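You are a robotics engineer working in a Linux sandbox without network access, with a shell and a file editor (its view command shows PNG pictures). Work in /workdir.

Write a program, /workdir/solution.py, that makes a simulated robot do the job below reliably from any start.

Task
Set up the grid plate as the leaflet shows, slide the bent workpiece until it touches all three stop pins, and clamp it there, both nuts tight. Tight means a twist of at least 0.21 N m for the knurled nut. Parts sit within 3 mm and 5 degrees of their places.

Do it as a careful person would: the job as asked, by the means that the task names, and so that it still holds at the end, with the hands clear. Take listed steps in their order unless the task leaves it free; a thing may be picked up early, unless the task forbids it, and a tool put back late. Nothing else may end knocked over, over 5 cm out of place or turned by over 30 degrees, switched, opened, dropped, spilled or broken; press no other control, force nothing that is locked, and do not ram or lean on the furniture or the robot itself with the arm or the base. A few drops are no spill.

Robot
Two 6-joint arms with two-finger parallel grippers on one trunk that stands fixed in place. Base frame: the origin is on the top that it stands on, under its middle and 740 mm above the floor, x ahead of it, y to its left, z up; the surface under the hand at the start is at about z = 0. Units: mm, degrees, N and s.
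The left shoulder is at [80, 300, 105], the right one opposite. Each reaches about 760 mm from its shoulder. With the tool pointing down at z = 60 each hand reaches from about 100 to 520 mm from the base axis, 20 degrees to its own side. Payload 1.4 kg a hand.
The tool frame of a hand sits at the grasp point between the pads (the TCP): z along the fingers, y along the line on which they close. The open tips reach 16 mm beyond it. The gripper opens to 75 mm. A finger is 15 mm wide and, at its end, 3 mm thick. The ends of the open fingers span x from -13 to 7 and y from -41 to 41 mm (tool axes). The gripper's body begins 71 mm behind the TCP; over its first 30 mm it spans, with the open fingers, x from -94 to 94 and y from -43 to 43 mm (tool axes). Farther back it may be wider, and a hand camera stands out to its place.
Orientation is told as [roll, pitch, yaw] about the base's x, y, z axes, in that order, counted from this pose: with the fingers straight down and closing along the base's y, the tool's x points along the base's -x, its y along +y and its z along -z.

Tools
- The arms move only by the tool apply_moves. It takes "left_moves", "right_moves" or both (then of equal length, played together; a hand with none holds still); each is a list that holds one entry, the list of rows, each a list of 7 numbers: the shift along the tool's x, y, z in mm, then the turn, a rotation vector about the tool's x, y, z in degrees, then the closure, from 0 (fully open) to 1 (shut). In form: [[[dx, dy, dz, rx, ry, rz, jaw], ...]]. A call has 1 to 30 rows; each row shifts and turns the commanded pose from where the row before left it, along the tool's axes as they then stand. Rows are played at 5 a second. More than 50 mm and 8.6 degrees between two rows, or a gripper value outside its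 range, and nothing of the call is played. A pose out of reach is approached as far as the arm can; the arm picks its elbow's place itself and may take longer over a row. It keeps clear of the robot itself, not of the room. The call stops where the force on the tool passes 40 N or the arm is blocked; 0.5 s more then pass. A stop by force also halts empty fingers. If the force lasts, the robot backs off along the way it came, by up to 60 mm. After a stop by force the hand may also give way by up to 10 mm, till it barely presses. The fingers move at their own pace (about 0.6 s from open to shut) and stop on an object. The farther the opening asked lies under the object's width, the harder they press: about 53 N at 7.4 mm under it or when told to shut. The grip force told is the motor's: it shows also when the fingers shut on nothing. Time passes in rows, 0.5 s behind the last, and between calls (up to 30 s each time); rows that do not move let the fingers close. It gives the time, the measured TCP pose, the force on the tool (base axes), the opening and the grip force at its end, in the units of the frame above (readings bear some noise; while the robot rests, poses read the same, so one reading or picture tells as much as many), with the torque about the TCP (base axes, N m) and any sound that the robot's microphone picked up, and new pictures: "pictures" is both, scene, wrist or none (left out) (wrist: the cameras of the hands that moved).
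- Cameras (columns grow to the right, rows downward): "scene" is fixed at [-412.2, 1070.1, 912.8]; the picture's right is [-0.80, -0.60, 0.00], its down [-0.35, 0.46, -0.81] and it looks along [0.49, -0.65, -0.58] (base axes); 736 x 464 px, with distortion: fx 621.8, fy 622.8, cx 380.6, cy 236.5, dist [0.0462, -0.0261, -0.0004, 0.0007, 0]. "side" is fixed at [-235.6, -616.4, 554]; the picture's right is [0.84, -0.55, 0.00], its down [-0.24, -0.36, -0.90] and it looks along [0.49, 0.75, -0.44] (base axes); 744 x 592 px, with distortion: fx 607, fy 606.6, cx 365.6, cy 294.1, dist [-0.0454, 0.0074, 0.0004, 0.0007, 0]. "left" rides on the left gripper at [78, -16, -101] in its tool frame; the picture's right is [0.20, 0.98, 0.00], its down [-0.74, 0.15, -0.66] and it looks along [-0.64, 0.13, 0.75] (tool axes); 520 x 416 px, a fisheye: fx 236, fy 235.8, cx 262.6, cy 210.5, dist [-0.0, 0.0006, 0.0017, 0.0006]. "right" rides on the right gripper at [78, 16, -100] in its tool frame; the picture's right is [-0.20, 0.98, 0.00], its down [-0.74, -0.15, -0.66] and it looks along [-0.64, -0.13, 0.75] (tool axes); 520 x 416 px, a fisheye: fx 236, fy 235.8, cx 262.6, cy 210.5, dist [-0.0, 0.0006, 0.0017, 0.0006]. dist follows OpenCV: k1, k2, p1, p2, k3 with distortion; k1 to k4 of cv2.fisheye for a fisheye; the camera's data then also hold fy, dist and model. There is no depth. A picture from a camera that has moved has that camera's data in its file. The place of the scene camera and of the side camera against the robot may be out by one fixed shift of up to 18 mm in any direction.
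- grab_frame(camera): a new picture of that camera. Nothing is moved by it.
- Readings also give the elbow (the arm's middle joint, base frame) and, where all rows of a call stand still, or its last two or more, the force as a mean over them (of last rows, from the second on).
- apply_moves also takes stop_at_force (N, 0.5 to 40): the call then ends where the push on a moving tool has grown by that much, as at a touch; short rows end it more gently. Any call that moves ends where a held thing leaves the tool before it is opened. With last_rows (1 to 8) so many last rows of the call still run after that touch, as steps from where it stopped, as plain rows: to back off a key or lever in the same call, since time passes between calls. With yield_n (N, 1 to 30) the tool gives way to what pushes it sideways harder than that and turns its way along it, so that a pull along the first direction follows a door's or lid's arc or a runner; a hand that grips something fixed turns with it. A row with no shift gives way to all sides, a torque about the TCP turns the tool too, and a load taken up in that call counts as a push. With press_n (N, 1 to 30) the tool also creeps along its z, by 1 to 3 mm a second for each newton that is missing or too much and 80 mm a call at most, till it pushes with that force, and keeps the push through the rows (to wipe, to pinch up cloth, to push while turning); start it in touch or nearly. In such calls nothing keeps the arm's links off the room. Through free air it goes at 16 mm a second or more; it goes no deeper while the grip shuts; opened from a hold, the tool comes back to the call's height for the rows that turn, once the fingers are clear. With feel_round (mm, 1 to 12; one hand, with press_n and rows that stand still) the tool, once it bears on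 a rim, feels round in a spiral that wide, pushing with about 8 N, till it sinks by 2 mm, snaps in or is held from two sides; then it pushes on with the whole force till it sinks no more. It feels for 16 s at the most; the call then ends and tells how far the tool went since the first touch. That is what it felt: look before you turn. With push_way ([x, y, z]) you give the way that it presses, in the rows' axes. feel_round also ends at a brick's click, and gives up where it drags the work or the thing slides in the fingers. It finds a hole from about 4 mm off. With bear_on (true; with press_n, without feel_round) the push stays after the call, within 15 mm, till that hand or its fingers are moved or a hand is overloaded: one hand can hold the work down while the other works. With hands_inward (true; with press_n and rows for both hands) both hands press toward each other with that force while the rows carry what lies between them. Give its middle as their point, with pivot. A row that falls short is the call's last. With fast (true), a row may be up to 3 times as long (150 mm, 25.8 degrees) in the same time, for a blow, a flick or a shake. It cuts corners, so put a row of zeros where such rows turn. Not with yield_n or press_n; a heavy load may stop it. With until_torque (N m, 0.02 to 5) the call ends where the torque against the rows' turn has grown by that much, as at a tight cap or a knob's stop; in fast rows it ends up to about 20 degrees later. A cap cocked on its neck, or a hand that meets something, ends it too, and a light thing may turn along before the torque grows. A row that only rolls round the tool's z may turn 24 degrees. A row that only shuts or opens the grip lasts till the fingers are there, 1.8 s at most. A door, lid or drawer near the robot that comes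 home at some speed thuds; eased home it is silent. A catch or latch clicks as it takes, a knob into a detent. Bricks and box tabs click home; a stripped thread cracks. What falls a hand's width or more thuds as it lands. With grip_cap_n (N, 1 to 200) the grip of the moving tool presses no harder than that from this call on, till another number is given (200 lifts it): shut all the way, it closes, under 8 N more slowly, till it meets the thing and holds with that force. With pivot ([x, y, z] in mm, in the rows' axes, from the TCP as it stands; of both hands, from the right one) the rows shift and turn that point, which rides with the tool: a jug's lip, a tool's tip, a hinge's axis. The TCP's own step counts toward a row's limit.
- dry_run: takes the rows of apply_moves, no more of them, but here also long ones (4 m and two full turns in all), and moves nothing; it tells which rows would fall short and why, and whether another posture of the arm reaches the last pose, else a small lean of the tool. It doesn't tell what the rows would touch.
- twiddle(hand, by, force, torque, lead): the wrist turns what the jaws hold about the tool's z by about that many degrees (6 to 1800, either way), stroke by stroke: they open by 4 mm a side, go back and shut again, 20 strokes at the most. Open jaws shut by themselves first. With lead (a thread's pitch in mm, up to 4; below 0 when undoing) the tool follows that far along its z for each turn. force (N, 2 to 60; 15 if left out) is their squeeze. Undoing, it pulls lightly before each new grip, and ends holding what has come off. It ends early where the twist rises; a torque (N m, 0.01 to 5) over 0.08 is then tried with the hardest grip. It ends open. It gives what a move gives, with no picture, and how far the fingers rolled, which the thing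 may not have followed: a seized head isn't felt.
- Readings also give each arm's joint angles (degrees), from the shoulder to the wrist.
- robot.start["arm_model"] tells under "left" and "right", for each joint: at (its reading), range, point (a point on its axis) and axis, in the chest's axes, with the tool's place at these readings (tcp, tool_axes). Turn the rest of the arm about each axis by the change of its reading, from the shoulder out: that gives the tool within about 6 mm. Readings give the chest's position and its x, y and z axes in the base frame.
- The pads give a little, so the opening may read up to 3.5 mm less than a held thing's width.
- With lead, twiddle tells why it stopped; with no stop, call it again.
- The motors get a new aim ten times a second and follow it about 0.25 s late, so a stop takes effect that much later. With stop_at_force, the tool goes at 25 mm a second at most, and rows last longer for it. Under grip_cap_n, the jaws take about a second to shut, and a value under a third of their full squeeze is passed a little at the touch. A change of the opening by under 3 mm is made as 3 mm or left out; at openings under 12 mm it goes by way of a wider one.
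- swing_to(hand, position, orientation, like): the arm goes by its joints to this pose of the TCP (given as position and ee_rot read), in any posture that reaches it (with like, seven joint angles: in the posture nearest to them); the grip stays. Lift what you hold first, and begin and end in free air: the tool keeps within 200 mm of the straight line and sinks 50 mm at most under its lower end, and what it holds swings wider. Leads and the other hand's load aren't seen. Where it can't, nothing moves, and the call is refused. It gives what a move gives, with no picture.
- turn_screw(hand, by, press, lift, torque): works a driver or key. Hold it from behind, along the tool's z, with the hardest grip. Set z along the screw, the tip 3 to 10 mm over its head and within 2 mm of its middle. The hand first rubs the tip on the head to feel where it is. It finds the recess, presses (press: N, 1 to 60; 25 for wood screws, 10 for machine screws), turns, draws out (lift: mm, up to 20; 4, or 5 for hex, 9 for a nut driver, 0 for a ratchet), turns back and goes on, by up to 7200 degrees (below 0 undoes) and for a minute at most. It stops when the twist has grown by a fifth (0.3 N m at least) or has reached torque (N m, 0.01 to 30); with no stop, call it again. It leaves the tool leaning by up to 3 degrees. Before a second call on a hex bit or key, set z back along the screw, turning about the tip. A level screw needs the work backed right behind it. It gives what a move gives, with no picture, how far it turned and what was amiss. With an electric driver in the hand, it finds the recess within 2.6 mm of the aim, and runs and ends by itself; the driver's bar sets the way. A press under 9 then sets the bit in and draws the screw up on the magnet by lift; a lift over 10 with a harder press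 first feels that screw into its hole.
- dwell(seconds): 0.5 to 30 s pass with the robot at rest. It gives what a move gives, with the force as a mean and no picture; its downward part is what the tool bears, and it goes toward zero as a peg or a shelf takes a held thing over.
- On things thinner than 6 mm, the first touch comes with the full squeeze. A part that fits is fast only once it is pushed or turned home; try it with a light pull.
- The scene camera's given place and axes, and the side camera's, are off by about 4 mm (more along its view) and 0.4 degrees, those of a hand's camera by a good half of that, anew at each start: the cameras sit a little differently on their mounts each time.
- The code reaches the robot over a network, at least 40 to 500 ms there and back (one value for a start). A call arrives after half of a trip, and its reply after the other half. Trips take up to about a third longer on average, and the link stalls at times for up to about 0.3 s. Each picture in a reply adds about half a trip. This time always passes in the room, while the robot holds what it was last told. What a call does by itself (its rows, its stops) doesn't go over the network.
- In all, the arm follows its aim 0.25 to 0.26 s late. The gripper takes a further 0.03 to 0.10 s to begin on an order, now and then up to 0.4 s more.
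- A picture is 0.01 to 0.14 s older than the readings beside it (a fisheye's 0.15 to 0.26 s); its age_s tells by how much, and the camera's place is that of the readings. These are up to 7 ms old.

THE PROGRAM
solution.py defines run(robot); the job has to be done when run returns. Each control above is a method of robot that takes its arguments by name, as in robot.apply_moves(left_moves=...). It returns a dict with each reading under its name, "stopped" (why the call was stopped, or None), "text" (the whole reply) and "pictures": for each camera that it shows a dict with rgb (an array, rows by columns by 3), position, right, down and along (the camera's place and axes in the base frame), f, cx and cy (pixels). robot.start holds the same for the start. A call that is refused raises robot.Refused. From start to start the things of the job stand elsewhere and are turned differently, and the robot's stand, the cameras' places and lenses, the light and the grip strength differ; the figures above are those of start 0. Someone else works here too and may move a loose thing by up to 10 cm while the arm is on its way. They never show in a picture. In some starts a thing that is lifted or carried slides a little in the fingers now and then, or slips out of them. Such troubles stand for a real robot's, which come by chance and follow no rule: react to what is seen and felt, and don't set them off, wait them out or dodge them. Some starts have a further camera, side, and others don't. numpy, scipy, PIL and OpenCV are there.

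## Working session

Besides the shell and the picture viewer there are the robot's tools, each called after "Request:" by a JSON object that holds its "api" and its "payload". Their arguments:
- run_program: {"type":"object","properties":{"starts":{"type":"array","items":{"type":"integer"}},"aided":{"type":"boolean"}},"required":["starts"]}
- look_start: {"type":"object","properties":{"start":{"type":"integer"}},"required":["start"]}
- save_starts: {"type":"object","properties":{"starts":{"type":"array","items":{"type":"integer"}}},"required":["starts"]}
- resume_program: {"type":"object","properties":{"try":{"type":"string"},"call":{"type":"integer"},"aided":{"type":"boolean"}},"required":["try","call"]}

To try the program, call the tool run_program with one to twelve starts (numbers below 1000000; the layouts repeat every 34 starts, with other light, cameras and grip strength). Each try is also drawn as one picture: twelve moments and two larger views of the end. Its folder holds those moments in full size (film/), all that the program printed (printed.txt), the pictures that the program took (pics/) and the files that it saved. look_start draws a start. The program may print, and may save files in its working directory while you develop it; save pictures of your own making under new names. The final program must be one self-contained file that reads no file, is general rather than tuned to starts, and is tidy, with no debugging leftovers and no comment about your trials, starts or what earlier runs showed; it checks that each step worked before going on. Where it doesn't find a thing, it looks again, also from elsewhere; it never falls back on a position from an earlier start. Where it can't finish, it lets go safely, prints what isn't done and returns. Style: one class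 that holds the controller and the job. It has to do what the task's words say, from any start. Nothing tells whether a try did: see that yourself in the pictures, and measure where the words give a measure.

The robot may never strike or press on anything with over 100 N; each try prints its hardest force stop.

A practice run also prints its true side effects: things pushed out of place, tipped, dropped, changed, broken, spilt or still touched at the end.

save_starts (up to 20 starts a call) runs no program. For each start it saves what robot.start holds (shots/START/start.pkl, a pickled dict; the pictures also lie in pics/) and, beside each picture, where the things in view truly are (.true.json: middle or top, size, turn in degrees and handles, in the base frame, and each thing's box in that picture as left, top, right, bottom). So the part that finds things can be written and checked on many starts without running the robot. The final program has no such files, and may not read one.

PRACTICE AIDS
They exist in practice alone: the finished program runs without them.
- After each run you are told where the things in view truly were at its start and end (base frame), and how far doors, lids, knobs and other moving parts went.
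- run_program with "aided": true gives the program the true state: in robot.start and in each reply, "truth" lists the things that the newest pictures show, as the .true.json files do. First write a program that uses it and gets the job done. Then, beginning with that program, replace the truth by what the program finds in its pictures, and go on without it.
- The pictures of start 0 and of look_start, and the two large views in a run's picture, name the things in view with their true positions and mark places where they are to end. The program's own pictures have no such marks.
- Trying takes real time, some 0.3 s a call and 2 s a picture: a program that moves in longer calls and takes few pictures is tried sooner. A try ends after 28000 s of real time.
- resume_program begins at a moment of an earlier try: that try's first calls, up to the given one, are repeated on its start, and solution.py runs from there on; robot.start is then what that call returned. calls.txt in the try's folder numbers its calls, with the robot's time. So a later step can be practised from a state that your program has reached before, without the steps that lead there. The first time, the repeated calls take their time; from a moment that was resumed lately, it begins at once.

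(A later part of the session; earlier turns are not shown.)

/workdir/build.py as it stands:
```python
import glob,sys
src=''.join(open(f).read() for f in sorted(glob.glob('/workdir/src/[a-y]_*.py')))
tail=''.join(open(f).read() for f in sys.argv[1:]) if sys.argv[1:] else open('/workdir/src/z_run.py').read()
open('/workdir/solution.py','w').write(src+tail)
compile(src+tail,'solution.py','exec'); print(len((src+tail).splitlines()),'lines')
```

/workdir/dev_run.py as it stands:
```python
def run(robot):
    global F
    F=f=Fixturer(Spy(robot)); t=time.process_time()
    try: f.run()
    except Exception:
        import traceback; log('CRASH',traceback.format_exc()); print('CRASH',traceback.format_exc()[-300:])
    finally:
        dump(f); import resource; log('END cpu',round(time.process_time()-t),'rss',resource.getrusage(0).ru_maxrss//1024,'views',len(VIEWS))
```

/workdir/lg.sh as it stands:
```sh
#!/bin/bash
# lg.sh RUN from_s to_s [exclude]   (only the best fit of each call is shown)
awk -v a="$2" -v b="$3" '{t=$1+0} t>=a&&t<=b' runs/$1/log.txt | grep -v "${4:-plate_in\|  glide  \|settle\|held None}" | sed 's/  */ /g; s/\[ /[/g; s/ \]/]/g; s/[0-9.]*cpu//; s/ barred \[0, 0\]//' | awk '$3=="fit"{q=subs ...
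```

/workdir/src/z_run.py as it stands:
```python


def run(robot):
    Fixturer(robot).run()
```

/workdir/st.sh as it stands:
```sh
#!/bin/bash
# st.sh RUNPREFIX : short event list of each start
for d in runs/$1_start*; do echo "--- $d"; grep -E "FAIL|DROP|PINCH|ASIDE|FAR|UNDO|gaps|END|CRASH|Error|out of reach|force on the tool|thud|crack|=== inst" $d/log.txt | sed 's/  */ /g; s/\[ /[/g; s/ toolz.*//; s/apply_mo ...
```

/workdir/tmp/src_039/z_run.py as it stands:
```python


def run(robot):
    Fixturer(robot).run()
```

Request:
{"api": "run_program", "payload": {"starts": [0,1]}}

```text
start 0: the program ran to its end; ended at 689 s after 1636 calls; force stops 0; side effects: none; picture: runs/044_start0/film.png
truly, at the start (base frame, mm): rest pad middle [460.0, 477.0, 15.0], turned -156.0 degrees; rest pad middle [392.0, 191.0, 15.0], turned 142.0 degrees; rest pad middle [393.0, 279.0, 15.0], turned 138.0 degrees; stop pin middle [277.0, 598.0, 28.0], turned -51.0 degrees; stop pin middle [181.0, 339.0, 28.0], turned 46.0 degrees; stop pin middle [431.0, 413.0, 28.0], turned 0.0 degrees; bent steel workpiece middle [395.0, -64.0, 17.0], turned -92.0 degrees; spacer sleeve middle [84.0, 55.0, 9.0], turned -154.0 degrees; clamp strap middle [328.0, -189.0, 5.0], turned 97.0 degrees; spacer sleeve middle [101.0, 182.0, 9.0], turned 32.0 degrees; clamp strap middle [177.0, -117.0, 5.0], turned 48.0 degrees; knurled nut middle [303.0, -60.0, 9.0], turned 98.0 degrees; knurled nut middle [56.0, 130.0, 9.0], turned 21.0 degrees; leaflet middle [571.0, 192.0, 133.0], turned -94.0 degrees; parts bin middle [590.0, -320.0, 63.0], turned -87.0 degrees; rubber mallet middle [630.0, 620.0, 29.0], turned -82.0 degrees
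truly, at the end (base frame, mm): rest pad middle [460.0, 477.0, 15.0], turned -156.0 degrees; rest pad middle [392.0, 191.0, 15.0], turned 142.0 degrees; rest pad middle [393.0, 279.0, 15.0], turned 138.0 degrees; stop pin middle [277.0, 598.0, 28.0], turned -51.0 degrees; stop pin middle [181.0, 339.0, 28.0], turned 46.0 degrees; stop pin middle [431.0, 413.0, 28.0], turned 0.0 degrees; bent steel workpiece middle [395.0, -64.0, 17.0], turned -92.0 degrees; spacer sleeve middle [84.0, 55.0, 9.0], turned -154.0 degrees; clamp strap middle [328.0, -189.0, 5.0], turned 97.0 degrees; spacer sleeve middle [101.0, 182.0, 9.0], turned 32.0 degrees; clamp strap middle [177.0, -117.0, 5.0], turned 48.0 degrees; knurled nut middle [303.0, -60.0, 9.0], turned 98.0 degrees; knurled nut middle [56.0, 130.0, 9.0], turned 21.0 degrees

start 1: the program ran to its end; ended at 782 s after 1697 calls; force stops 0; side effects: none; picture: runs/044_start1/film.png
truly, at the start (base frame, mm): rest pad middle [343.0, 701.0, 15.0], turned -95.0 degrees; rest pad middle [333.0, 452.0, 15.0], turned -34.0 degrees; rest pad middle [123.0, 479.0, 15.0], turned 110.0 degrees; stop pin middle [183.0, 704.0, 28.0], turned -130.0 degrees; stop pin middle [438.0, 615.0, 28.0], turned -137.0 degrees; stop pin middle [152.0, 315.0, 28.0], turned -48.0 degrees; bent steel workpiece middle [487.0, 9.0, 17.0], turned 8.0 degrees; spacer sleeve middle [462.0, 317.0, 9.0], turned -136.0 degrees; clamp strap middle [284.0, -36.0, 5.0], turned -7.0 degrees; spacer sleeve middle [63.0, -78.0, 9.0], turned -88.0 degrees; clamp strap middle [320.0, -200.0, 5.0], turned -161.0 degrees; knurled nut middle [36.0, 102.0, 9.0], turned -74.0 degrees; knurled nut middle [141.0, 236.0, 9.0], turned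 104.0 degrees; leaflet middle [605.0, 321.0, 133.0], turned -93.0 degrees; parts bin middle [640.0, -220.0, 63.0], turned -87.0 degrees
truly, at the end (base frame, mm): rest pad middle [343.0, 701.0, 15.0], turned -95.0 degrees; rest pad middle [333.0, 452.0, 15.0], turned -34.0 degrees; rest pad middle [123.0, 479.0, 15.0], turned 110.0 degrees; stop pin middle [183.0, 704.0, 28.0], turned -130.0 degrees; stop pin middle [438.0, 615.0, 28.0], turned -137.0 degrees; stop pin middle [152.0, 315.0, 28.0], turned -48.0 degrees; bent steel workpiece middle [487.0, 9.0, 17.0], turned 8.0 degrees; spacer sleeve middle [462.0, 317.0, 9.0], turned -136.0 degrees; clamp strap middle [284.0, -36.0, 5.0], turned -7.0 degrees; spacer sleeve middle [63.0, -78.0, 9.0], turned -88.0 degrees; clamp strap middle [320.0, -200.0, 5.0], turned -161.0 degrees; knurled nut middle [36.0, 102.0, 9.0], turned -74.0 degrees; knurled nut middle [141.0, 236.0, 9.0], turned 104.0 degrees
```

```bash
cd /workdir && python build.py dev_log.py dev_run.py; cat runs/044_start*/log.txt | sort -k2,2n -k1,1n | awk '{k=$2; $1="";$2=""; if(k!=p){printf "\n%s:",k; p=k}; printf "%s |",$0}'
```

```text
2221 lines

3:  strap d117 b5 c19; nut d98 b16 c16 |  strap d117 b5 c19; nut d98 b16 c16 |  strap d117 b5 c19; nut d98 b16 c16 |  strap d117 b17 c24; nut d98 b8 c13 |  strap d117 b17 c24; nut d98 b12 c13 |  strap d117 b16 c24; nut d98 b8 c13 |  strap d117 b26 c28; nut d98 b9 c13 |  strap d117 b16 c24; nut d98 b8 c13 |
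4:  pin d77 b50 pinch c5 w14 b1 |  pin d77 b50 pinch c5 w14 b1 |  pin d77 b50 pinch c5 w14 b0 |  pin d77 b18 c10 |  pin d77 b41 c11 |  pin d77 b39 c11 |  pin d77 b42 c11 |  pin d77 b16 c10 |
7:  strap d119 b16 c23 |  strap d119 b16 c23 |  strap d119 b25 pinch c5 w34 b1 |  strap d119 b10 c21 |  strap d119 b12 c22 |  strap d119 b16 c23 |  strap d119 b3 c19 |  strap d119 b16 c23 |
9:  pad d74 b12 c26 |  pad d74 b12 c26 |  pad d74 b9 c25 |  pad d74 b11 c25 |  pad d74 b11 c25 |  pad d74 b8 c25 |  pad d74 b11 c25 |  pad d74 b11 c25 |
10:  pin d84 b50 pinch c4 w14 b0 |  pin d84 b50 pinch c4 w14 b0 |  pin d84 b50 pinch c4 w14 b0 |  pin d84 b39 c9 |  pin d84 b50 pinch c4 w14 b0 |  pin d84 b50 pinch c4 w14 b0 |  pin d84 b50 pinch c4 w14 b2 |  pin d84 b37 c9 |
15:  strap d126 b0 c15 |  strap d126 b0 c15 |  strap d126 b0 c15 |  strap d126 b0 c15 |  strap d126 b0 c15 |  strap d126 b0 c15 |  strap d126 b1 c14 |  strap d126 b0 c15 |
17:  strap d108 b5 c18 |  strap d108 b7 c18 |  strap d108 b7 c19 |  strap d108 b7 c18 |  strap d108 b2 c18 |  strap d108 b7 c18 |  strap d108 b3 c17 |  strap d108 b9 c19 |
19:  nut d91 b10 c18 |  nut d91 b9 c18 |  nut d91 b9 c18 |  nut d91 b10 c18 |  nut d91 b12 c18 |  nut d91 b10 c18 |  nut d91 b16 c18 |  nut d91 b9 c18 |
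20:  pad d93 b20 c10; pad d82 b37 c12; nut d99 b14 c17 |  pad d93 b9 c10; pad d82 b37 c12; nut d99 b14 c16 |  pad d93 b20 c10; pad d82 b37 c12; nut d99 b15 c17 |  pad d93 b2 c10; pad d82 b28 c12; nut d99 b16 c16 |  pad d93 b13 c10; pad d82 b39 c12; nut d99 b15 c16 |  pad d93 b10 c10; pad d82 b36 c12; nut d99 b17 c16 |  pad d93 b15 c10; pad d82 b44 c13; nut d99 b13 c16 |  pad d93 b2 c10; pad d82 b27 c12; nut d99 b23 c17 |
23:  strap d109 b5 c21 |  strap d109 b4 c21 |  strap d109 b5 c21 |  strap d109 b12 c22 |  strap d109 b3 c21 |  strap d109 b4 c21 |  strap d109 b5 c21 |  strap d109 b12 c22 |
24:  strap d93 b48 c30 |  strap d93 b50 pinch c11 w59 b53 |  strap d93 b50 pinch c11 w59 b57 |  strap d93 b50 pinch c15 w59 b64 |  strap d93 b41 c29 |  strap d93 b50 pinch c11 w59 b55 |  strap d93 b49 pinch c11 w59 b55 |  strap d93 b50 pinch c15 w59 b64 |
32:  pin d94 b29 c9 |  pin d94 b27 c9 |  pin d94 b32 c9 |  pin d94 b8 c8 |  pin d94 b0 c8 |  pin d94 b0 c8 |  pin d94 b0 c8 |  pin d94 b8 c8 |
```

Request:
{"api": "run_program", "payload": {"starts": [330,310,316,315,326,323]}}

```text
start 330: the program ran to its end; ended at 810 s after 509 calls; force stops 0; side effects: none; picture: runs/045_start330/film.png
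truly, at the start (base frame, mm): rest pad middle [273.0, 246.0, 15.0], turned 114.0 degrees; rest pad middle [453.0, -68.0, 15.0], turned -14.0 degrees; rest pad middle [417.0, 54.0, 15.0], turned -102.0 degrees; stop pin middle [217.0, 247.0, 28.0], turned 47.0 degrees; stop pin middle [167.0, 7.0, 28.0], turned -176.0 degrees; stop pin middle [503.0, 55.0, 28.0], turned 107.0 degrees; bent steel workpiece middle [455.0, -468.0, 17.0], turned -72.0 degrees; spacer sleeve middle [80.0, -492.0, 9.0], turned 108.0 degrees; clamp strap middle [295.0, -618.0, 5.0], turned 57.0 degrees; spacer sleeve middle [147.0, -98.0, 9.0], turned 128.0 degrees; clamp strap middle [111.0, -378.0, 5.0], turned -5.0 degrees; knurled nut middle [275.0, -540.0, 9.0], turned 135.0 degrees; knurled nut middle [147.0, -239.0, 9.0], turned -155.0 degrees; leaflet middle [646.0, -238.0, 133.0], turned -90.0 degrees; rubber mallet middle [680.0, 220.0, 29.0], turned -82.0 degrees
truly, at the end (base frame, mm): rest pad middle [310.0, -180.0, 23.0], turned 145.0 degrees; rest pad middle [270.0, -220.0, 23.0], turned -28.0 degrees; rest pad middle [310.0, -260.0, 23.0], turned -132.0 degrees; stop pin middle [350.0, -260.0, 36.0], turned -12.0 degrees; stop pin middle [350.0, -180.0, 36.0], turned 123.0 degrees; stop pin middle [310.0, -140.0, 36.0], turned 79.0 degrees; bent steel workpiece middle [297.0, -218.0, 54.0], turned -89.0 degrees; spacer sleeve middle [229.0, -180.0, 31.0], turned -163.0 degrees; clamp strap middle [246.0, -179.0, 44.0], turned -90.0 degrees; spacer sleeve middle [230.0, -259.0, 31.0], turned 63.0 degrees; clamp strap middle [111.0, -378.0, 5.0], turned -5.0 degrees; knurled nut middle [275.0, -540.0, 9.0], turned 135.0 degrees; knurled nut middle [147.0, -239.0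, 9.0], turned -155.0 degrees
Not done: the strap could not be put at E1. Not in place: strap at E1, nut at C1, nut at E1. The workpiece is not clamped.

start 310: the program ran to its end; ended at 1075 s after 556 calls; force stops 0; side effects: none; picture: runs/045_start310/film.png
truly, at the start (base frame, mm): rest pad middle [480.0, -14.0, 15.0], turned -120.0 degrees; rest pad middle [118.0, 116.0, 15.0], turned -119.0 degrees; rest pad middle [154.0, 375.0, 15.0], turned -110.0 degrees; stop pin middle [210.0, 193.0, 28.0], turned -63.0 degrees; stop pin middle [135.0, 318.0, 28.0], turned 20.0 degrees; stop pin middle [448.0, 183.0, 28.0], turned 179.0 degrees; bent steel workpiece middle [419.0, -359.0, 17.0], turned -111.0 degrees; spacer sleeve middle [131.0, -127.0, 9.0], turned 155.0 degrees; clamp strap middle [93.0, -33.0, 5.0], turned -99.0 degrees; spacer sleeve middle [399.0, -206.0, 9.0], turned -66.0 degrees; clamp strap middle [311.0, -238.0, 5.0], turned -97.0 degrees; knurled nut middle [446.0, -76.0, 9.0], turned 53.0 degrees; knurled nut middle [272.0, -383.0, 9.0], turned -138.0 degrees; leaflet middle [614.0, -127.0, 133.0], turned -90.0 degrees; rubber mallet middle [680.0, 420.0, 29.0], turned -82.0 degrees; parts bin middle [640.0, -520.0, 63.0], turned -87.0 degrees
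truly, at the end (base frame, mm): rest pad middle [310.0, 20.0, 23.0], turned -105.0 degrees; rest pad middle [270.0, -20.0, 23.0], turned -104.0 degrees; rest pad middle [310.0, -60.0, 23.0], turned -95.0 degrees; stop pin middle [350.0, -60.0, 36.0], turned -107.0 degrees; stop pin middle [351.0, 20.0, 36.0], turned 35.0 degrees; stop pin middle [310.0, 60.0, 36.0], turned 134.0 degrees; bent steel workpiece middle [298.0, -18.0, 54.0], turned -90.0 degrees; spacer sleeve middle [230.0, 21.0, 31.0], turned 79.0 degrees; clamp strap middle [246.0, -61.0, 44.0], turned -90.0 degrees; spacer sleeve middle [230.0, -59.0, 31.0], turned -21.0 degrees; clamp strap middle [247.0, 20.0, 44.0], turned -90.0 degrees; knurled nut middle [230.0, 20.0, 58.0], turned 57.0 degrees; knurled nut middle [230.0, -60.0, 58.0], turned -145.0 degrees
The workpiece is clamped against its three pins and both nuts are tight.

start 316: the program ran to its end; ended at 1377 s after 681 calls; force stops 0; side effects: none; picture: runs/045_start316/film.png
truly, at the start (base frame, mm): rest pad middle [436.0, 401.0, 15.0], turned -125.0 degrees; rest pad middle [142.0, 181.0, 15.0], turned 132.0 degrees; rest pad middle [136.0, 387.0, 15.0], turned -66.0 degrees; stop pin middle [404.0, 305.0, 28.0], turned 6.0 degrees; stop pin middle [201.0, 308.0, 8.0], turned -171.0 degrees; stop pin middle [132.0, 257.0, 28.0], turned -2.0 degrees; bent steel workpiece middle [418.0, -220.0, 17.0], turned -117.0 degrees; spacer sleeve middle [197.0, -311.0, 9.0], turned 125.0 degrees; clamp strap middle [276.0, -95.0, 5.0], turned 32.0 degrees; spacer sleeve middle [457.0, 11.0, 9.0], turned -102.0 degrees; clamp strap middle [201.0, -185.0, 5.0], turned -140.0 degrees; knurled nut middle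 [156.0, 96.0, 9.0], turned -94.0 degrees; knurled nut middle [137.0, -110.0, 9.0], turned 82.0 degrees; parts bin middle [640.0, -370.0, 63.0], turned -87.0 degrees; leaflet middle [641.0, 137.0, 133.0], turned -83.0 degrees; rubber mallet middle [680.0, 570.0, 29.0], turned -82.0 degrees
truly, at the end (base frame, mm): rest pad middle [310.0, 90.0, 23.0], turned 175.0 degrees; rest pad middle [310.0, 170.0, 23.0], turned 102.0 degrees; rest pad middle [270.0, 130.0, 23.0], turned -96.0 degrees; stop pin middle [310.0, 211.0, 36.0], turned -56.0 degrees; stop pin middle [351.0, 170.0, 36.0], turned 118.0 degrees; stop pin middle [351.0, 90.0, 36.0], turned -11.0 degrees; bent steel workpiece middle [298.0, 133.0, 54.0], turned -90.0 degrees; spacer sleeve middle [230.0, 171.0, 31.0], turned 20.0 degrees; clamp strap middle [247.0, 170.0, 44.0], turned -90.0 degrees; spacer sleeve middle [230.0, 91.0, 31.0], turned -83.0 degrees; clamp strap middle [246.0, 91.0, 44.0], turned -90.0 degrees; knurled nut middle [230.0, 170.0, 58.0], turned -47.0 degrees; knurled nut middle [230.0, 90.0, 58.0], turned -115.0 degrees
The workpiece is clamped against its three pins and both nuts are tight.

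start 315: the program ran to its end; ended at 1246 s after 595 calls; force stops 0; side effects: none; picture: runs/045_start315/film.png
truly, at the start (base frame, mm): rest pad middle [277.0, 362.0, 15.0], turned 53.0 degrees; rest pad middle [134.0, 297.0, 15.0], turned -146.0 degrees; rest pad middle [432.0, 219.0, 15.0], turned -7.0 degrees; stop pin middle [474.0, 308.0, 28.0], turned -95.0 degrees; stop pin middle [232.0, 420.0, 28.0], turned 150.0 degrees; stop pin middle [475.0, 515.0, 28.0], turned 111.0 degrees; bent steel workpiece middle [139.0, -86.0, 17.0], turned 82.0 degrees; spacer sleeve middle [386.0, -233.0, 9.0], turned 148.0 degrees; clamp strap middle [260.0, -41.0, 5.0], turned 101.0 degrees; spacer sleeve middle [494.0, -211.0, 9.0], turned -174.0 degrees; clamp strap middle [296.0, -105.0, 5.0], turned 169.0 degrees; knurled nut middle [414.0, -90.0, 9.0], turned -78.0 degrees; knurled nut middle [255.0, -177.0, 9.0], turned 8.0 degrees; parts bin middle [640.0, -320.0, 63.0], turned -87.0 degrees; leaflet middle [606.0, 43.0, 133.0], turned -90.0 degrees; rubber mallet middle [680.0, 620.0, 29.0], turned -82.0 degrees
truly, at the end (base frame, mm): rest pad middle [310.0, 140.0, 23.0], turned 140.0 degrees; rest pad middle [270.0, 180.0, 23.0], turned -37.0 degrees; stop pin middle [310.0, 261.0, 36.0], turned -152.0 degrees; stop pin middle [351.0, 140.0, 36.0], turned 91.0 degrees; stop pin middle [351.0, 220.0, 36.0], turned 65.0 degrees; bent steel workpiece middle [298.0, 183.0, 54.0], turned -90.0 degrees; spacer sleeve middle [230.0, 140.0, 31.0], turned -48.0 degrees; clamp strap middle [246.0, 220.0, 44.0], turned -91.0 degrees; spacer sleeve middle [230.0, 221.0, 31.0], turned -113.0 degrees; clamp strap middle [246.0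, 141.0, 44.0], turned -91.0 degrees; knurled nut middle [230.0, 220.0, 58.0], turned -1.0 degrees; knurled nut middle [230.0, 140.0, 58.0], turned 89.0 degrees
The workpiece is clamped against its three pins and both nuts are tight.

start 326: the program ran to its end; ended at 1635 s after 761 calls; force stops 0; side effects: none; picture: runs/045_start326/film.png
truly, at the start (base frame, mm): rest pad middle [140.0, 253.0, 15.0], turned -98.0 degrees; rest pad middle [401.0, 533.0, 15.0], turned 76.0 degrees; rest pad middle [135.0, 334.0, 15.0], turned 82.0 degrees; stop pin middle [293.0, 300.0, 8.0], turned -131.0 degrees; stop pin middle [427.0, 183.0, 28.0], turned -161.0 degrees; stop pin middle [217.0, 373.0, 28.0], turned 97.0 degrees; bent steel workpiece middle [400.0, -125.0, 17.0], turned -87.0 degrees; spacer sleeve middle [110.0, 207.0, 9.0], turned -175.0 degrees; clamp strap middle [254.0, -98.0, 5.0], turned 26.0 degrees; spacer sleeve middle [239.0, -254.0, 9.0], turned -53.0 degrees; clamp strap middle [350.0, -242.0, 5.0], turned -137.0 degrees; knurled nut middle [142.0, 57.0, 9.0], turned 53.0 degrees; knurled nut middle [131.0, -231.0, 9.0], turned -51.0 degrees; leaflet middle [605.0, 134.0, 133.0], turned -87.0 degrees; parts bin middle [640.0, -370.0, 63.0], turned -87.0 degrees; rubber mallet middle [680.0, 570.0, 29.0], turned -82.0 degrees
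truly, at the end (base frame, mm): rest pad middle [310.0, 170.0, 23.0], turned -53.0 degrees; rest pad middle [310.0, 90.0, 23.0], turned 1.0 degrees; rest pad middle [270.0, 130.0, 23.0], turned 21.0 degrees; stop pin middle [310.0, 211.0, 36.0], turned 33.0 degrees; stop pin middle [351.0, 90.0, 36.0], turned 169.0 degrees; stop pin middle [351.0, 170.0, 36.0], turned 34.0 degrees; bent steel workpiece middle [298.0, 133.0, 54.0], turned -90.0 degrees; spacer sleeve middle [230.0, 90.0, 31.0], turned -160.0 degrees; clamp strap middle [247.0, 90.0, 44.0], turned -90.0 degrees; spacer sleeve middle [230.0, 170.0, 31.0], turned 22.0 degrees; clamp strap middle [247.0, 170.0, 44.0], turned -90.0 degrees; knurled nut middle [230.0, 170.0, 58.0], turned 96.0 degrees; knurled nut middle [230.0, 90.0, 58.0], turned -64.0 degrees
The workpiece is clamped against its three pins and both nuts are tight.

start 323: the program ran to its end; ended at 1225 s after 530 calls; force stops 0; side effects: none; picture: runs/045_start323/film.png
truly, at the start (base frame, mm): rest pad middle [226.0, 222.0, 15.0], turned 56.0 degrees; rest pad middle [128.0, -52.0, 15.0], turned -34.0 degrees; rest pad middle [481.0, 56.0, 15.0], turned 170.0 degrees; stop pin middle [349.0, 172.0, 28.0], turned -70.0 degrees; stop pin middle [166.0, 330.0, 28.0], turned -4.0 degrees; stop pin middle [162.0, 175.0, 28.0], turned 18.0 degrees; bent steel workpiece middle [423.0, -427.0, 17.0], turned -58.0 degrees; spacer sleeve middle [346.0, -270.0, 9.0], turned 106.0 degrees; clamp strap middle [269.0, -356.0, 5.0], turned 31.0 degrees; spacer sleeve middle [450.0, -283.0, 9.0], turned 133.0 degrees; clamp strap middle [118.0, -391.0, 5.0], turned -11.0 degrees; knurled nut middle [230.0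, -444.0, 9.0], turned 75.0 degrees; knurled nut middle [494.0, -85.0, 9.0], turned -156.0 degrees; rubber mallet middle [680.0, 420.0, 29.0], turned -82.0 degrees; parts bin middle [640.0, -520.0, 63.0], turned -87.0 degrees; leaflet middle [643.0, 7.0, 133.0], turned -89.0 degrees
truly, at the end (base frame, mm): rest pad middle [310.0, -60.0, 23.0], turned -34.0 degrees; rest pad middle [310.0, 20.0, 23.0], turned -5.0 degrees; rest pad middle [270.0, -20.0, 23.0], turned 140.0 degrees; stop pin middle [351.0, 20.0, 36.0], turned -84.0 degrees; stop pin middle [351.0, -60.0, 36.0], turned 116.0 degrees; stop pin middle [310.0, 60.0, 36.0], turned -71.0 degrees; bent steel workpiece middle [298.0, -18.0, 54.0], turned -90.0 degrees; spacer sleeve middle [230.0, 20.0, 31.0], turned 91.0 degrees; clamp strap middle [247.0, 19.0, 44.0], turned -90.0 degrees; spacer sleeve middle [230.0, -60.0, 31.0], turned 133.0 degrees; clamp strap middle [246.0, -60.0, 44.0], turned -91.0 degrees; knurled nut middle [230.0, -60.0, 58.0], turned 95.0 degrees; knurled nut middle [230.0, 20.0, 58.0], turned 44.0 degrees
The workpiece is clamped against its three pins and both nuts are tight.
```

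```bash
cd /workdir && N=12 ./st.sh 045 | sed 's/\[[0-9]*s [a-z]* [A-G][0-9]\] //g' | grep -v '^$'
```

```text
--- runs/045_start310
299s #186 PINCH pin left cost 5.4 w 14 
334s #204 ASIDE [242.3 107.5 100.5] 
458s #279 right hand out of reach, approached as far as the arm can: row 1 (row 1: the arm can't take that pos 
469s #284 gaps 54 [-0.39, -1.03, -0.31] 
681s #428 gaps 80 [-0.33, -0.97, -0.38] 
1066s #554 gaps 87 [-0.46, -1.03, -0.37] 
1075s #556 END cpu 122 rss 504 views 88 
--- runs/045_start315
315s #150 SEAT FAILED pad 10 lean 53 (-0.2,0.3>-2.9) (-1.5,0.9>-2.1) (0.1,-1.4>-3.4) (1.2,1.5>-0.7) (-5.3,-0.7 
315s #150 PUT FAILED E3 grip [20.2 0.2 26.4] 
531s #276 gaps 54 [-0.65, -0.93, -0.93] 
617s #317 INSPECT FAILED strap 0.70 [293.3 -110.1 4.9] t0 y165 
801s #417 DROPPED [254.9 -177.4 86.2] 
867s #455 gaps 92 [-0.94, -0.58, -0.51] 
1242s #594 gaps 99 [-0.72, -0.39, -0.3] 
1246s #595 END cpu 118 rss 503 views 100 
--- runs/045_start316
280s #129 INSPECT FAILED pin 0.47 [130.8 260.9 35. ] t0 y0 
319s #168 left hand out of reach, approached as far as the arm can: row 1 (row 1: the arm would meet the robot 
409s #255 PINCH pin right cost 4.1 w 14 
427s #264 GO FAILED right [74.4 33.5 -6.7 -76.8 -6.5 -6.2] [74.9 31.1 -7.5 -77.2 2.6 1.9] 
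428s #266 PUT FAILED A1 grip [30.1 0.8 35.5] 
433s #268 DROPPED [200. 235.9 175.8] 
433s #268 ASIDE [200. 235.9 175.8] 
560s #332 gaps 62 [-1.01, -0.97, -1.27] 
834s #471 GO FAILED left [-45.3 5.1 14.8 -19.2 -0.4 45.2] [-67.6 30.2 -14.7 -16.7 0. 20.1] 
836s #473 PUT FAILED E1 grip [0.9 0. 23. ] 
841s #475 DROPPED [197.5 -52.1 160.4] 
--- runs/045_start323
526s #229 gaps 54 [-0.15, -0.91, -0.64] 
667s #309 right hand out of reach, approached as far as the arm can: row 2 (row 2: the arm would meet the robo 
668s #309 glide out of reach [-0.2 -5.3 27.2] F [-1. -0.1 1.7] w 38.1 
814s #403 gaps 83 [-0.06, -0.9, -0.75] 
1215s #528 gaps 90 [-0.21, -0.95, -0.7] 
1225s #530 END cpu 115 rss 520 views 91 
--- runs/045_start326
278s #150 left hand out of reach, approached as far as the arm can: row 8 (row 8: the arm would meet the robot 
303s #150 GO FAILED left [40.9 -16.3 43. -11.9 -4.2 18.7] [45.7 -3. 38.6 -9.5 -14.5 -18. ] 
326s #194 left hand out of reach, approached as far as the arm can: row 7 (row 7: the arm would meet the robot 
347s #194 GO FAILED left [41.1 -16.1 42.9 -12. -4.2 18.5] [56.5 -6.3 41.5 -9.8 -20.5 -30.2] 
347s #195 left hand out of reach, approached as far as the arm can: row 2 (row 2: the arm would meet the robot 
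349s #195 GO FAILED left [11.7 -2.2 36. -9.6 19.6 52.4] [55.9 -6.3 41.5 -10. -19.9 -28.9] 
372s #204 left hand out of reach, approached as far as the arm can: row 10 (row 10: the arm would meet the rob 
380s #204 GO FAILED left [56.1 5.7 37.8 -7.2 -10.7 15.7] [61.1 2.5 37.7 -7.5 -20.2 -20.4] 
416s #237 left hand out of reach, approached as far as the arm can: row 5 (row 5: the arm would meet the robot 
418s #237 glide out of reach [-1.1 -0.3 6. ] F [1.6 -1.1 1. ] w 42.0 
420s #239 left hand out of reach, approached as far as the arm can: row 5 (row 5: the arm would meet the robot 
--- runs/045_start330
438s #209 gaps 50 [-0.85, -0.79, -0.27] 
661s #424 PINCH strap right cost 11.0 w 59 
666s #429 right hand out of reach, approached as far as the arm can: row 1 (row 1: the arm would meet the robo 
673s #434 PINCH strap None 0.7cpu 
680s #438 PINCH strap None 0.7cpu 
692s #444 PINCH strap None 0.8cpu 
697s #448 PINCH strap None 0.7cpu 
704s #452 PINCH strap None 0.7cpu 
711s #456 PINCH strap None 0.8cpu 
718s #460 PINCH strap None 0.7cpu 
725s #464 PINCH strap None 0.6cpu 
```

```bash
cd /workdir && W=230 ./lg.sh 045_start330 590 700 "settle\|plate_in" | head -30; echo; W=200 ./lg.sh 045_start326 250 470 | head -50; grep -c . runs/045_start326/log.txt
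```

```text
590s #294 identify [70] strap 0.90 [108.2 -377.5 5.3] t1 y-5 | strap 0.85 [108.3 -378.3 5.1] t179 y175 
592s #296 identify [70, 71] strap 0.90 [108.2 -377.5 5.3] t1 y-5 | strap 0.85 [108.3 -378.3 5.1] t179 y175 
596s #343 plan strap None barred [0, 43] 
661s #424 PINCH strap right cost 11.0 w 59 toolz [-0.5 0.3 -0.8] y [0.5 0.9 0.] q [-40. 16. 42. -23. -6. 7.] 
663s #426 fit v72 strap q=1.00 [0.5 -0.5 1.1 0.1 0.4 -0.3 -0.2] at [108.7 -378. 6.4]
666s #429 apply_moves | right hand out of reach, approached as far as the arm can: row 1 (row 1: the arm would meet the robot's body; short by 5.0 mm and 1.0 degrees) right joints allow a turn about the tool's z of: [10.0, -50.0]
668s #430 grasp False w 74.9 False
670s #432 identify [73] strap 0.90 [108.6 -378.1 5.3] t1 y-5 | strap 0.85 [108.7 -378.9 5.] t179 y175 
673s #434 identify [73, 74] strap 0.90 [108.6 -378.1 5.3] t1 y-5 | strap 0.85 [108.7 -378.9 5.] t179 y175 
673s #434 plan strap None barred [0, 92] 
673s #434 PINCH strap None 
678s #436 identify [75] strap 0.89 [108.7 -377.6 5.3] t1 y-5 | strap 0.85 [108.5 -378.6 5.1] t0 y174 
680s #438 identify [75, 76] strap 0.90 [108.7 -377.6 5.3] t1 y-5 | strap 0.85 [108.7 -378.5 5.] t179 y175 
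680s #438 plan strap None barred [0, 92] 
680s #438 PINCH strap None 
685s #440 identify [77] strap 0.90 [108.4 -377.7 5.3] t1 y-5 | strap 0.84 [108.5 -378.6 5.] t179 y175 
687s #442 identify [77, 78] strap 0.90 [108.4 -377.7 5.4] t1 y-5 | strap 0.85 [108.3 -378.6 5.1] t0 y174 
692s #444 plan strap None barred [0, 93] 
692s #444 PINCH strap None 
695s #446 identify [79] strap 0.90 [108.4 -378.3 5.4] t1 y-5 | strap 0.85 [108.5 -379.1 5.] t179 y175 
697s #448 identify [79, 80] strap 0.90 [108.4 -378.3 5.4] t1 y-5 | strap 0.85 [108.5 -379.1 5.] t179 y175 
697s #448 plan strap None barred [0, 93] 
697s #448 PINCH strap None 

252s #95 SEAT pad 1 lean 6 (-0.6,-0.2>-9.9)
252s #95 put E3 grip [2.5 -0. 34.1]
257s #98 fit v27 pad q=0.90 [0.2 -0.2 0.1 -0.2 -0.1 0. -0.] at [308.5 90.8 30.3]
257s #98 offset 27 [0.3 0.2 0.1 0.1 -0.2 0.]
257s #98 sits pad
257s #98 === installed pad E3
262s #100 identify [28] pad 0.71 [137.5 336.7 21.5] t0 y-0 | pad 0.71 [132.2 334.5 7.5] t180 y180 
268s #102 identify [28, 29] pad 0.72 [137.5 336.7 21.5] t0 y-0 | pad 0.55 [135.5 334.7 12.8] t90 y-35 
278s #149 plan pad left cost 12.1 stop None [137.5 336.7 0.] axis [-0. -0. 1.] toolz [-0.1 -0.2 -1.] q [40. -14. 52. -23. -4. 19.] skew 0 barred [55, 0] 
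278s #150 apply_moves | left hand out of reach, approached as far as the arm can: row 8 (row 8: the arm would meet the robot's body; short by 3.0 mm and 5.0 degrees) left joints allow a turn about the
303s #150 GO FAILED left [40.9 -16.3 43. -11.9 -4.2 18.7] [45.7 -3. 38.6 -9.5 -14.5 -18.]
303s #150 grasp False w 42.0 False
309s #152 identify [30] pad 0.72 [131.9 335.3 7.5] t180 y-180 | pad 0.70 [137.6 337.3 21.5] t0 y0 
315s #154 identify [30, 31] pad 0.72 [137.6 337.3 21.5] t0 y0 | pad 0.55 [135.2 335.3 12.8] t90 y-38 
326s #193 plan pad left cost 16.0 stop None [137.6 337.3 0.] axis [-0. -0. 1.] toolz [-0.1 -0.2 -1.] q [41. -14. 52. -23. -4. 19.] skew 0 barred [92, 0] 
326s #194 apply_moves | left hand out of reach, approached as far as the arm can: row 7 (row 7: the arm would meet the robot's body; short by 3.0 mm and 7.0 degrees) left joints allow a turn about the
347s #194 GO FAILED left [41.1 -16.1 42.9 -12. -4.2 18.5] [56.5 -6.3 41.5 -9.8 -20.5 -30.2]
347s #194 grasp False w 42.0 False
347s #195 apply_moves | left hand out of reach, approached as far as the arm can: row 2 (row 2: the arm would meet the robot's body; short by 2.0 mm and 4.0 degrees) left joints allow a turn about the
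349s #195 GO FAILED left [11.7 -2.2 36. -9.6 19.6 52.4] [55.9 -6.3 41.5 -10. -19.9 -28.9]
354s #197 identify [32] pad 0.67 [137.4 337.6 21.5] t0 y0 | pad 0.67 [131.5 335.5 7.5] t180 y180 
362s #199 identify [32, 33] pad 0.71 [137.4 337.6 21.5] t0 y0 | pad 0.53 [135.1 335.1 12.8] t90 y-45 
372s #203 plan pad left cost 19.4 stop None [137.4 337.6 0.] axis [0. -0. 1.] toolz [-0.2 -0.6 -0.8] q [55. 9. 46. -19. -11. 17.] skew 0 barred [94, 0] 
372s #204 apply_moves | left hand out of reach, approached as far as the arm can: row 10 (row 10: the arm would meet the robot's body; short by 2.0 mm and 4.0 degrees) left joints allow a turn about t
380s #204 GO FAILED left [56.1 5.7 37.8 -7.2 -10.7 15.7] [61.1 2.5 37.7 -7.5 -20.2 -20.4]
380s #204 grasp False w 42.0 False
384s #206 identify [34] pad 0.81 [135.5 335.4 21.5] t0 y-0 | pad 0.63 [133.3 339.5 12.8] t90 y-65 
398s #234 plan pad left cost 22.3 stop None [135.5 335.5 0.] axis [0. -0. 1.] toolz [-0.2 -0.2 -1.] q [33. -13. 51. -23. -2. 12.] skew 0 barred [117, 0] 
416s #236 fit v35 pad q=0.64 [-1.4 0.3 -1.7 -0.1 0. 0. -0.5] at [134.1 335.8 19.9]
416s #237 apply_moves | left hand out of reach, approached as far as the arm can: row 5 (row 5: the arm would meet the robot's body; short by 6.0 mm and 0.0 degrees) left joints allow a turn about the
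418s #237 glide out of reach [-1.1 -0.3 6.] F [1.6 -1.1 1.] w 42.0
420s #238 grasp False w 42.0 False
420s #239 apply_moves | left hand out of reach, approached as far as the arm can: row 5 (row 5: the arm would meet the robot's body; short by 2.0 mm and 5.0 degrees) left joints allow a turn about the
423s #239 GO FAILED left [-8.2 14.9 32.6 -8.9 -1.9 -46.] [25. -13.3 39. -9.6 -2.5 -1.5]
423s #240 apply_moves | left hand out of reach, approached as far as the arm can: row 2 (row 2: the arm would meet the robot's body; short by 2.0 mm and 4.0 degrees) left joints allow a turn about the
424s #240 GO FAILED left [51. 11.7 33.3 -6.9 -25.9 -59.7] [25. -12.9 38.9 -9.6 -2.5 -2.]
437s #244 identify [36] pad 0.79 [134.9 333.8 21.5] t0 y-0 | pad 0.72 [136.3 340.6 12.8] t90 y-101 
452s #248 identify [36, 37] pad 0.76 [134.9 333.8 21.5] t0 y-0 | pad 0.71 [136.4 341.9 12.8] t90 y-96 
464s #256 plan pad left cost 25.4 stop None [134.9 333.8 0.] axis [0. -0. 1.] toolz [-0.2 -0.6 -0.8] q [55. 8. 47. -19. -11. 17.] skew 0 barred [123, 0] 
464s #257 apply_moves | left hand out of reach, approached as far as the arm can: row 9 (row 9: the arm would meet the robot's body; short by 1.0 mm and 3.0 degrees) left joints allow a turn about the
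499
```

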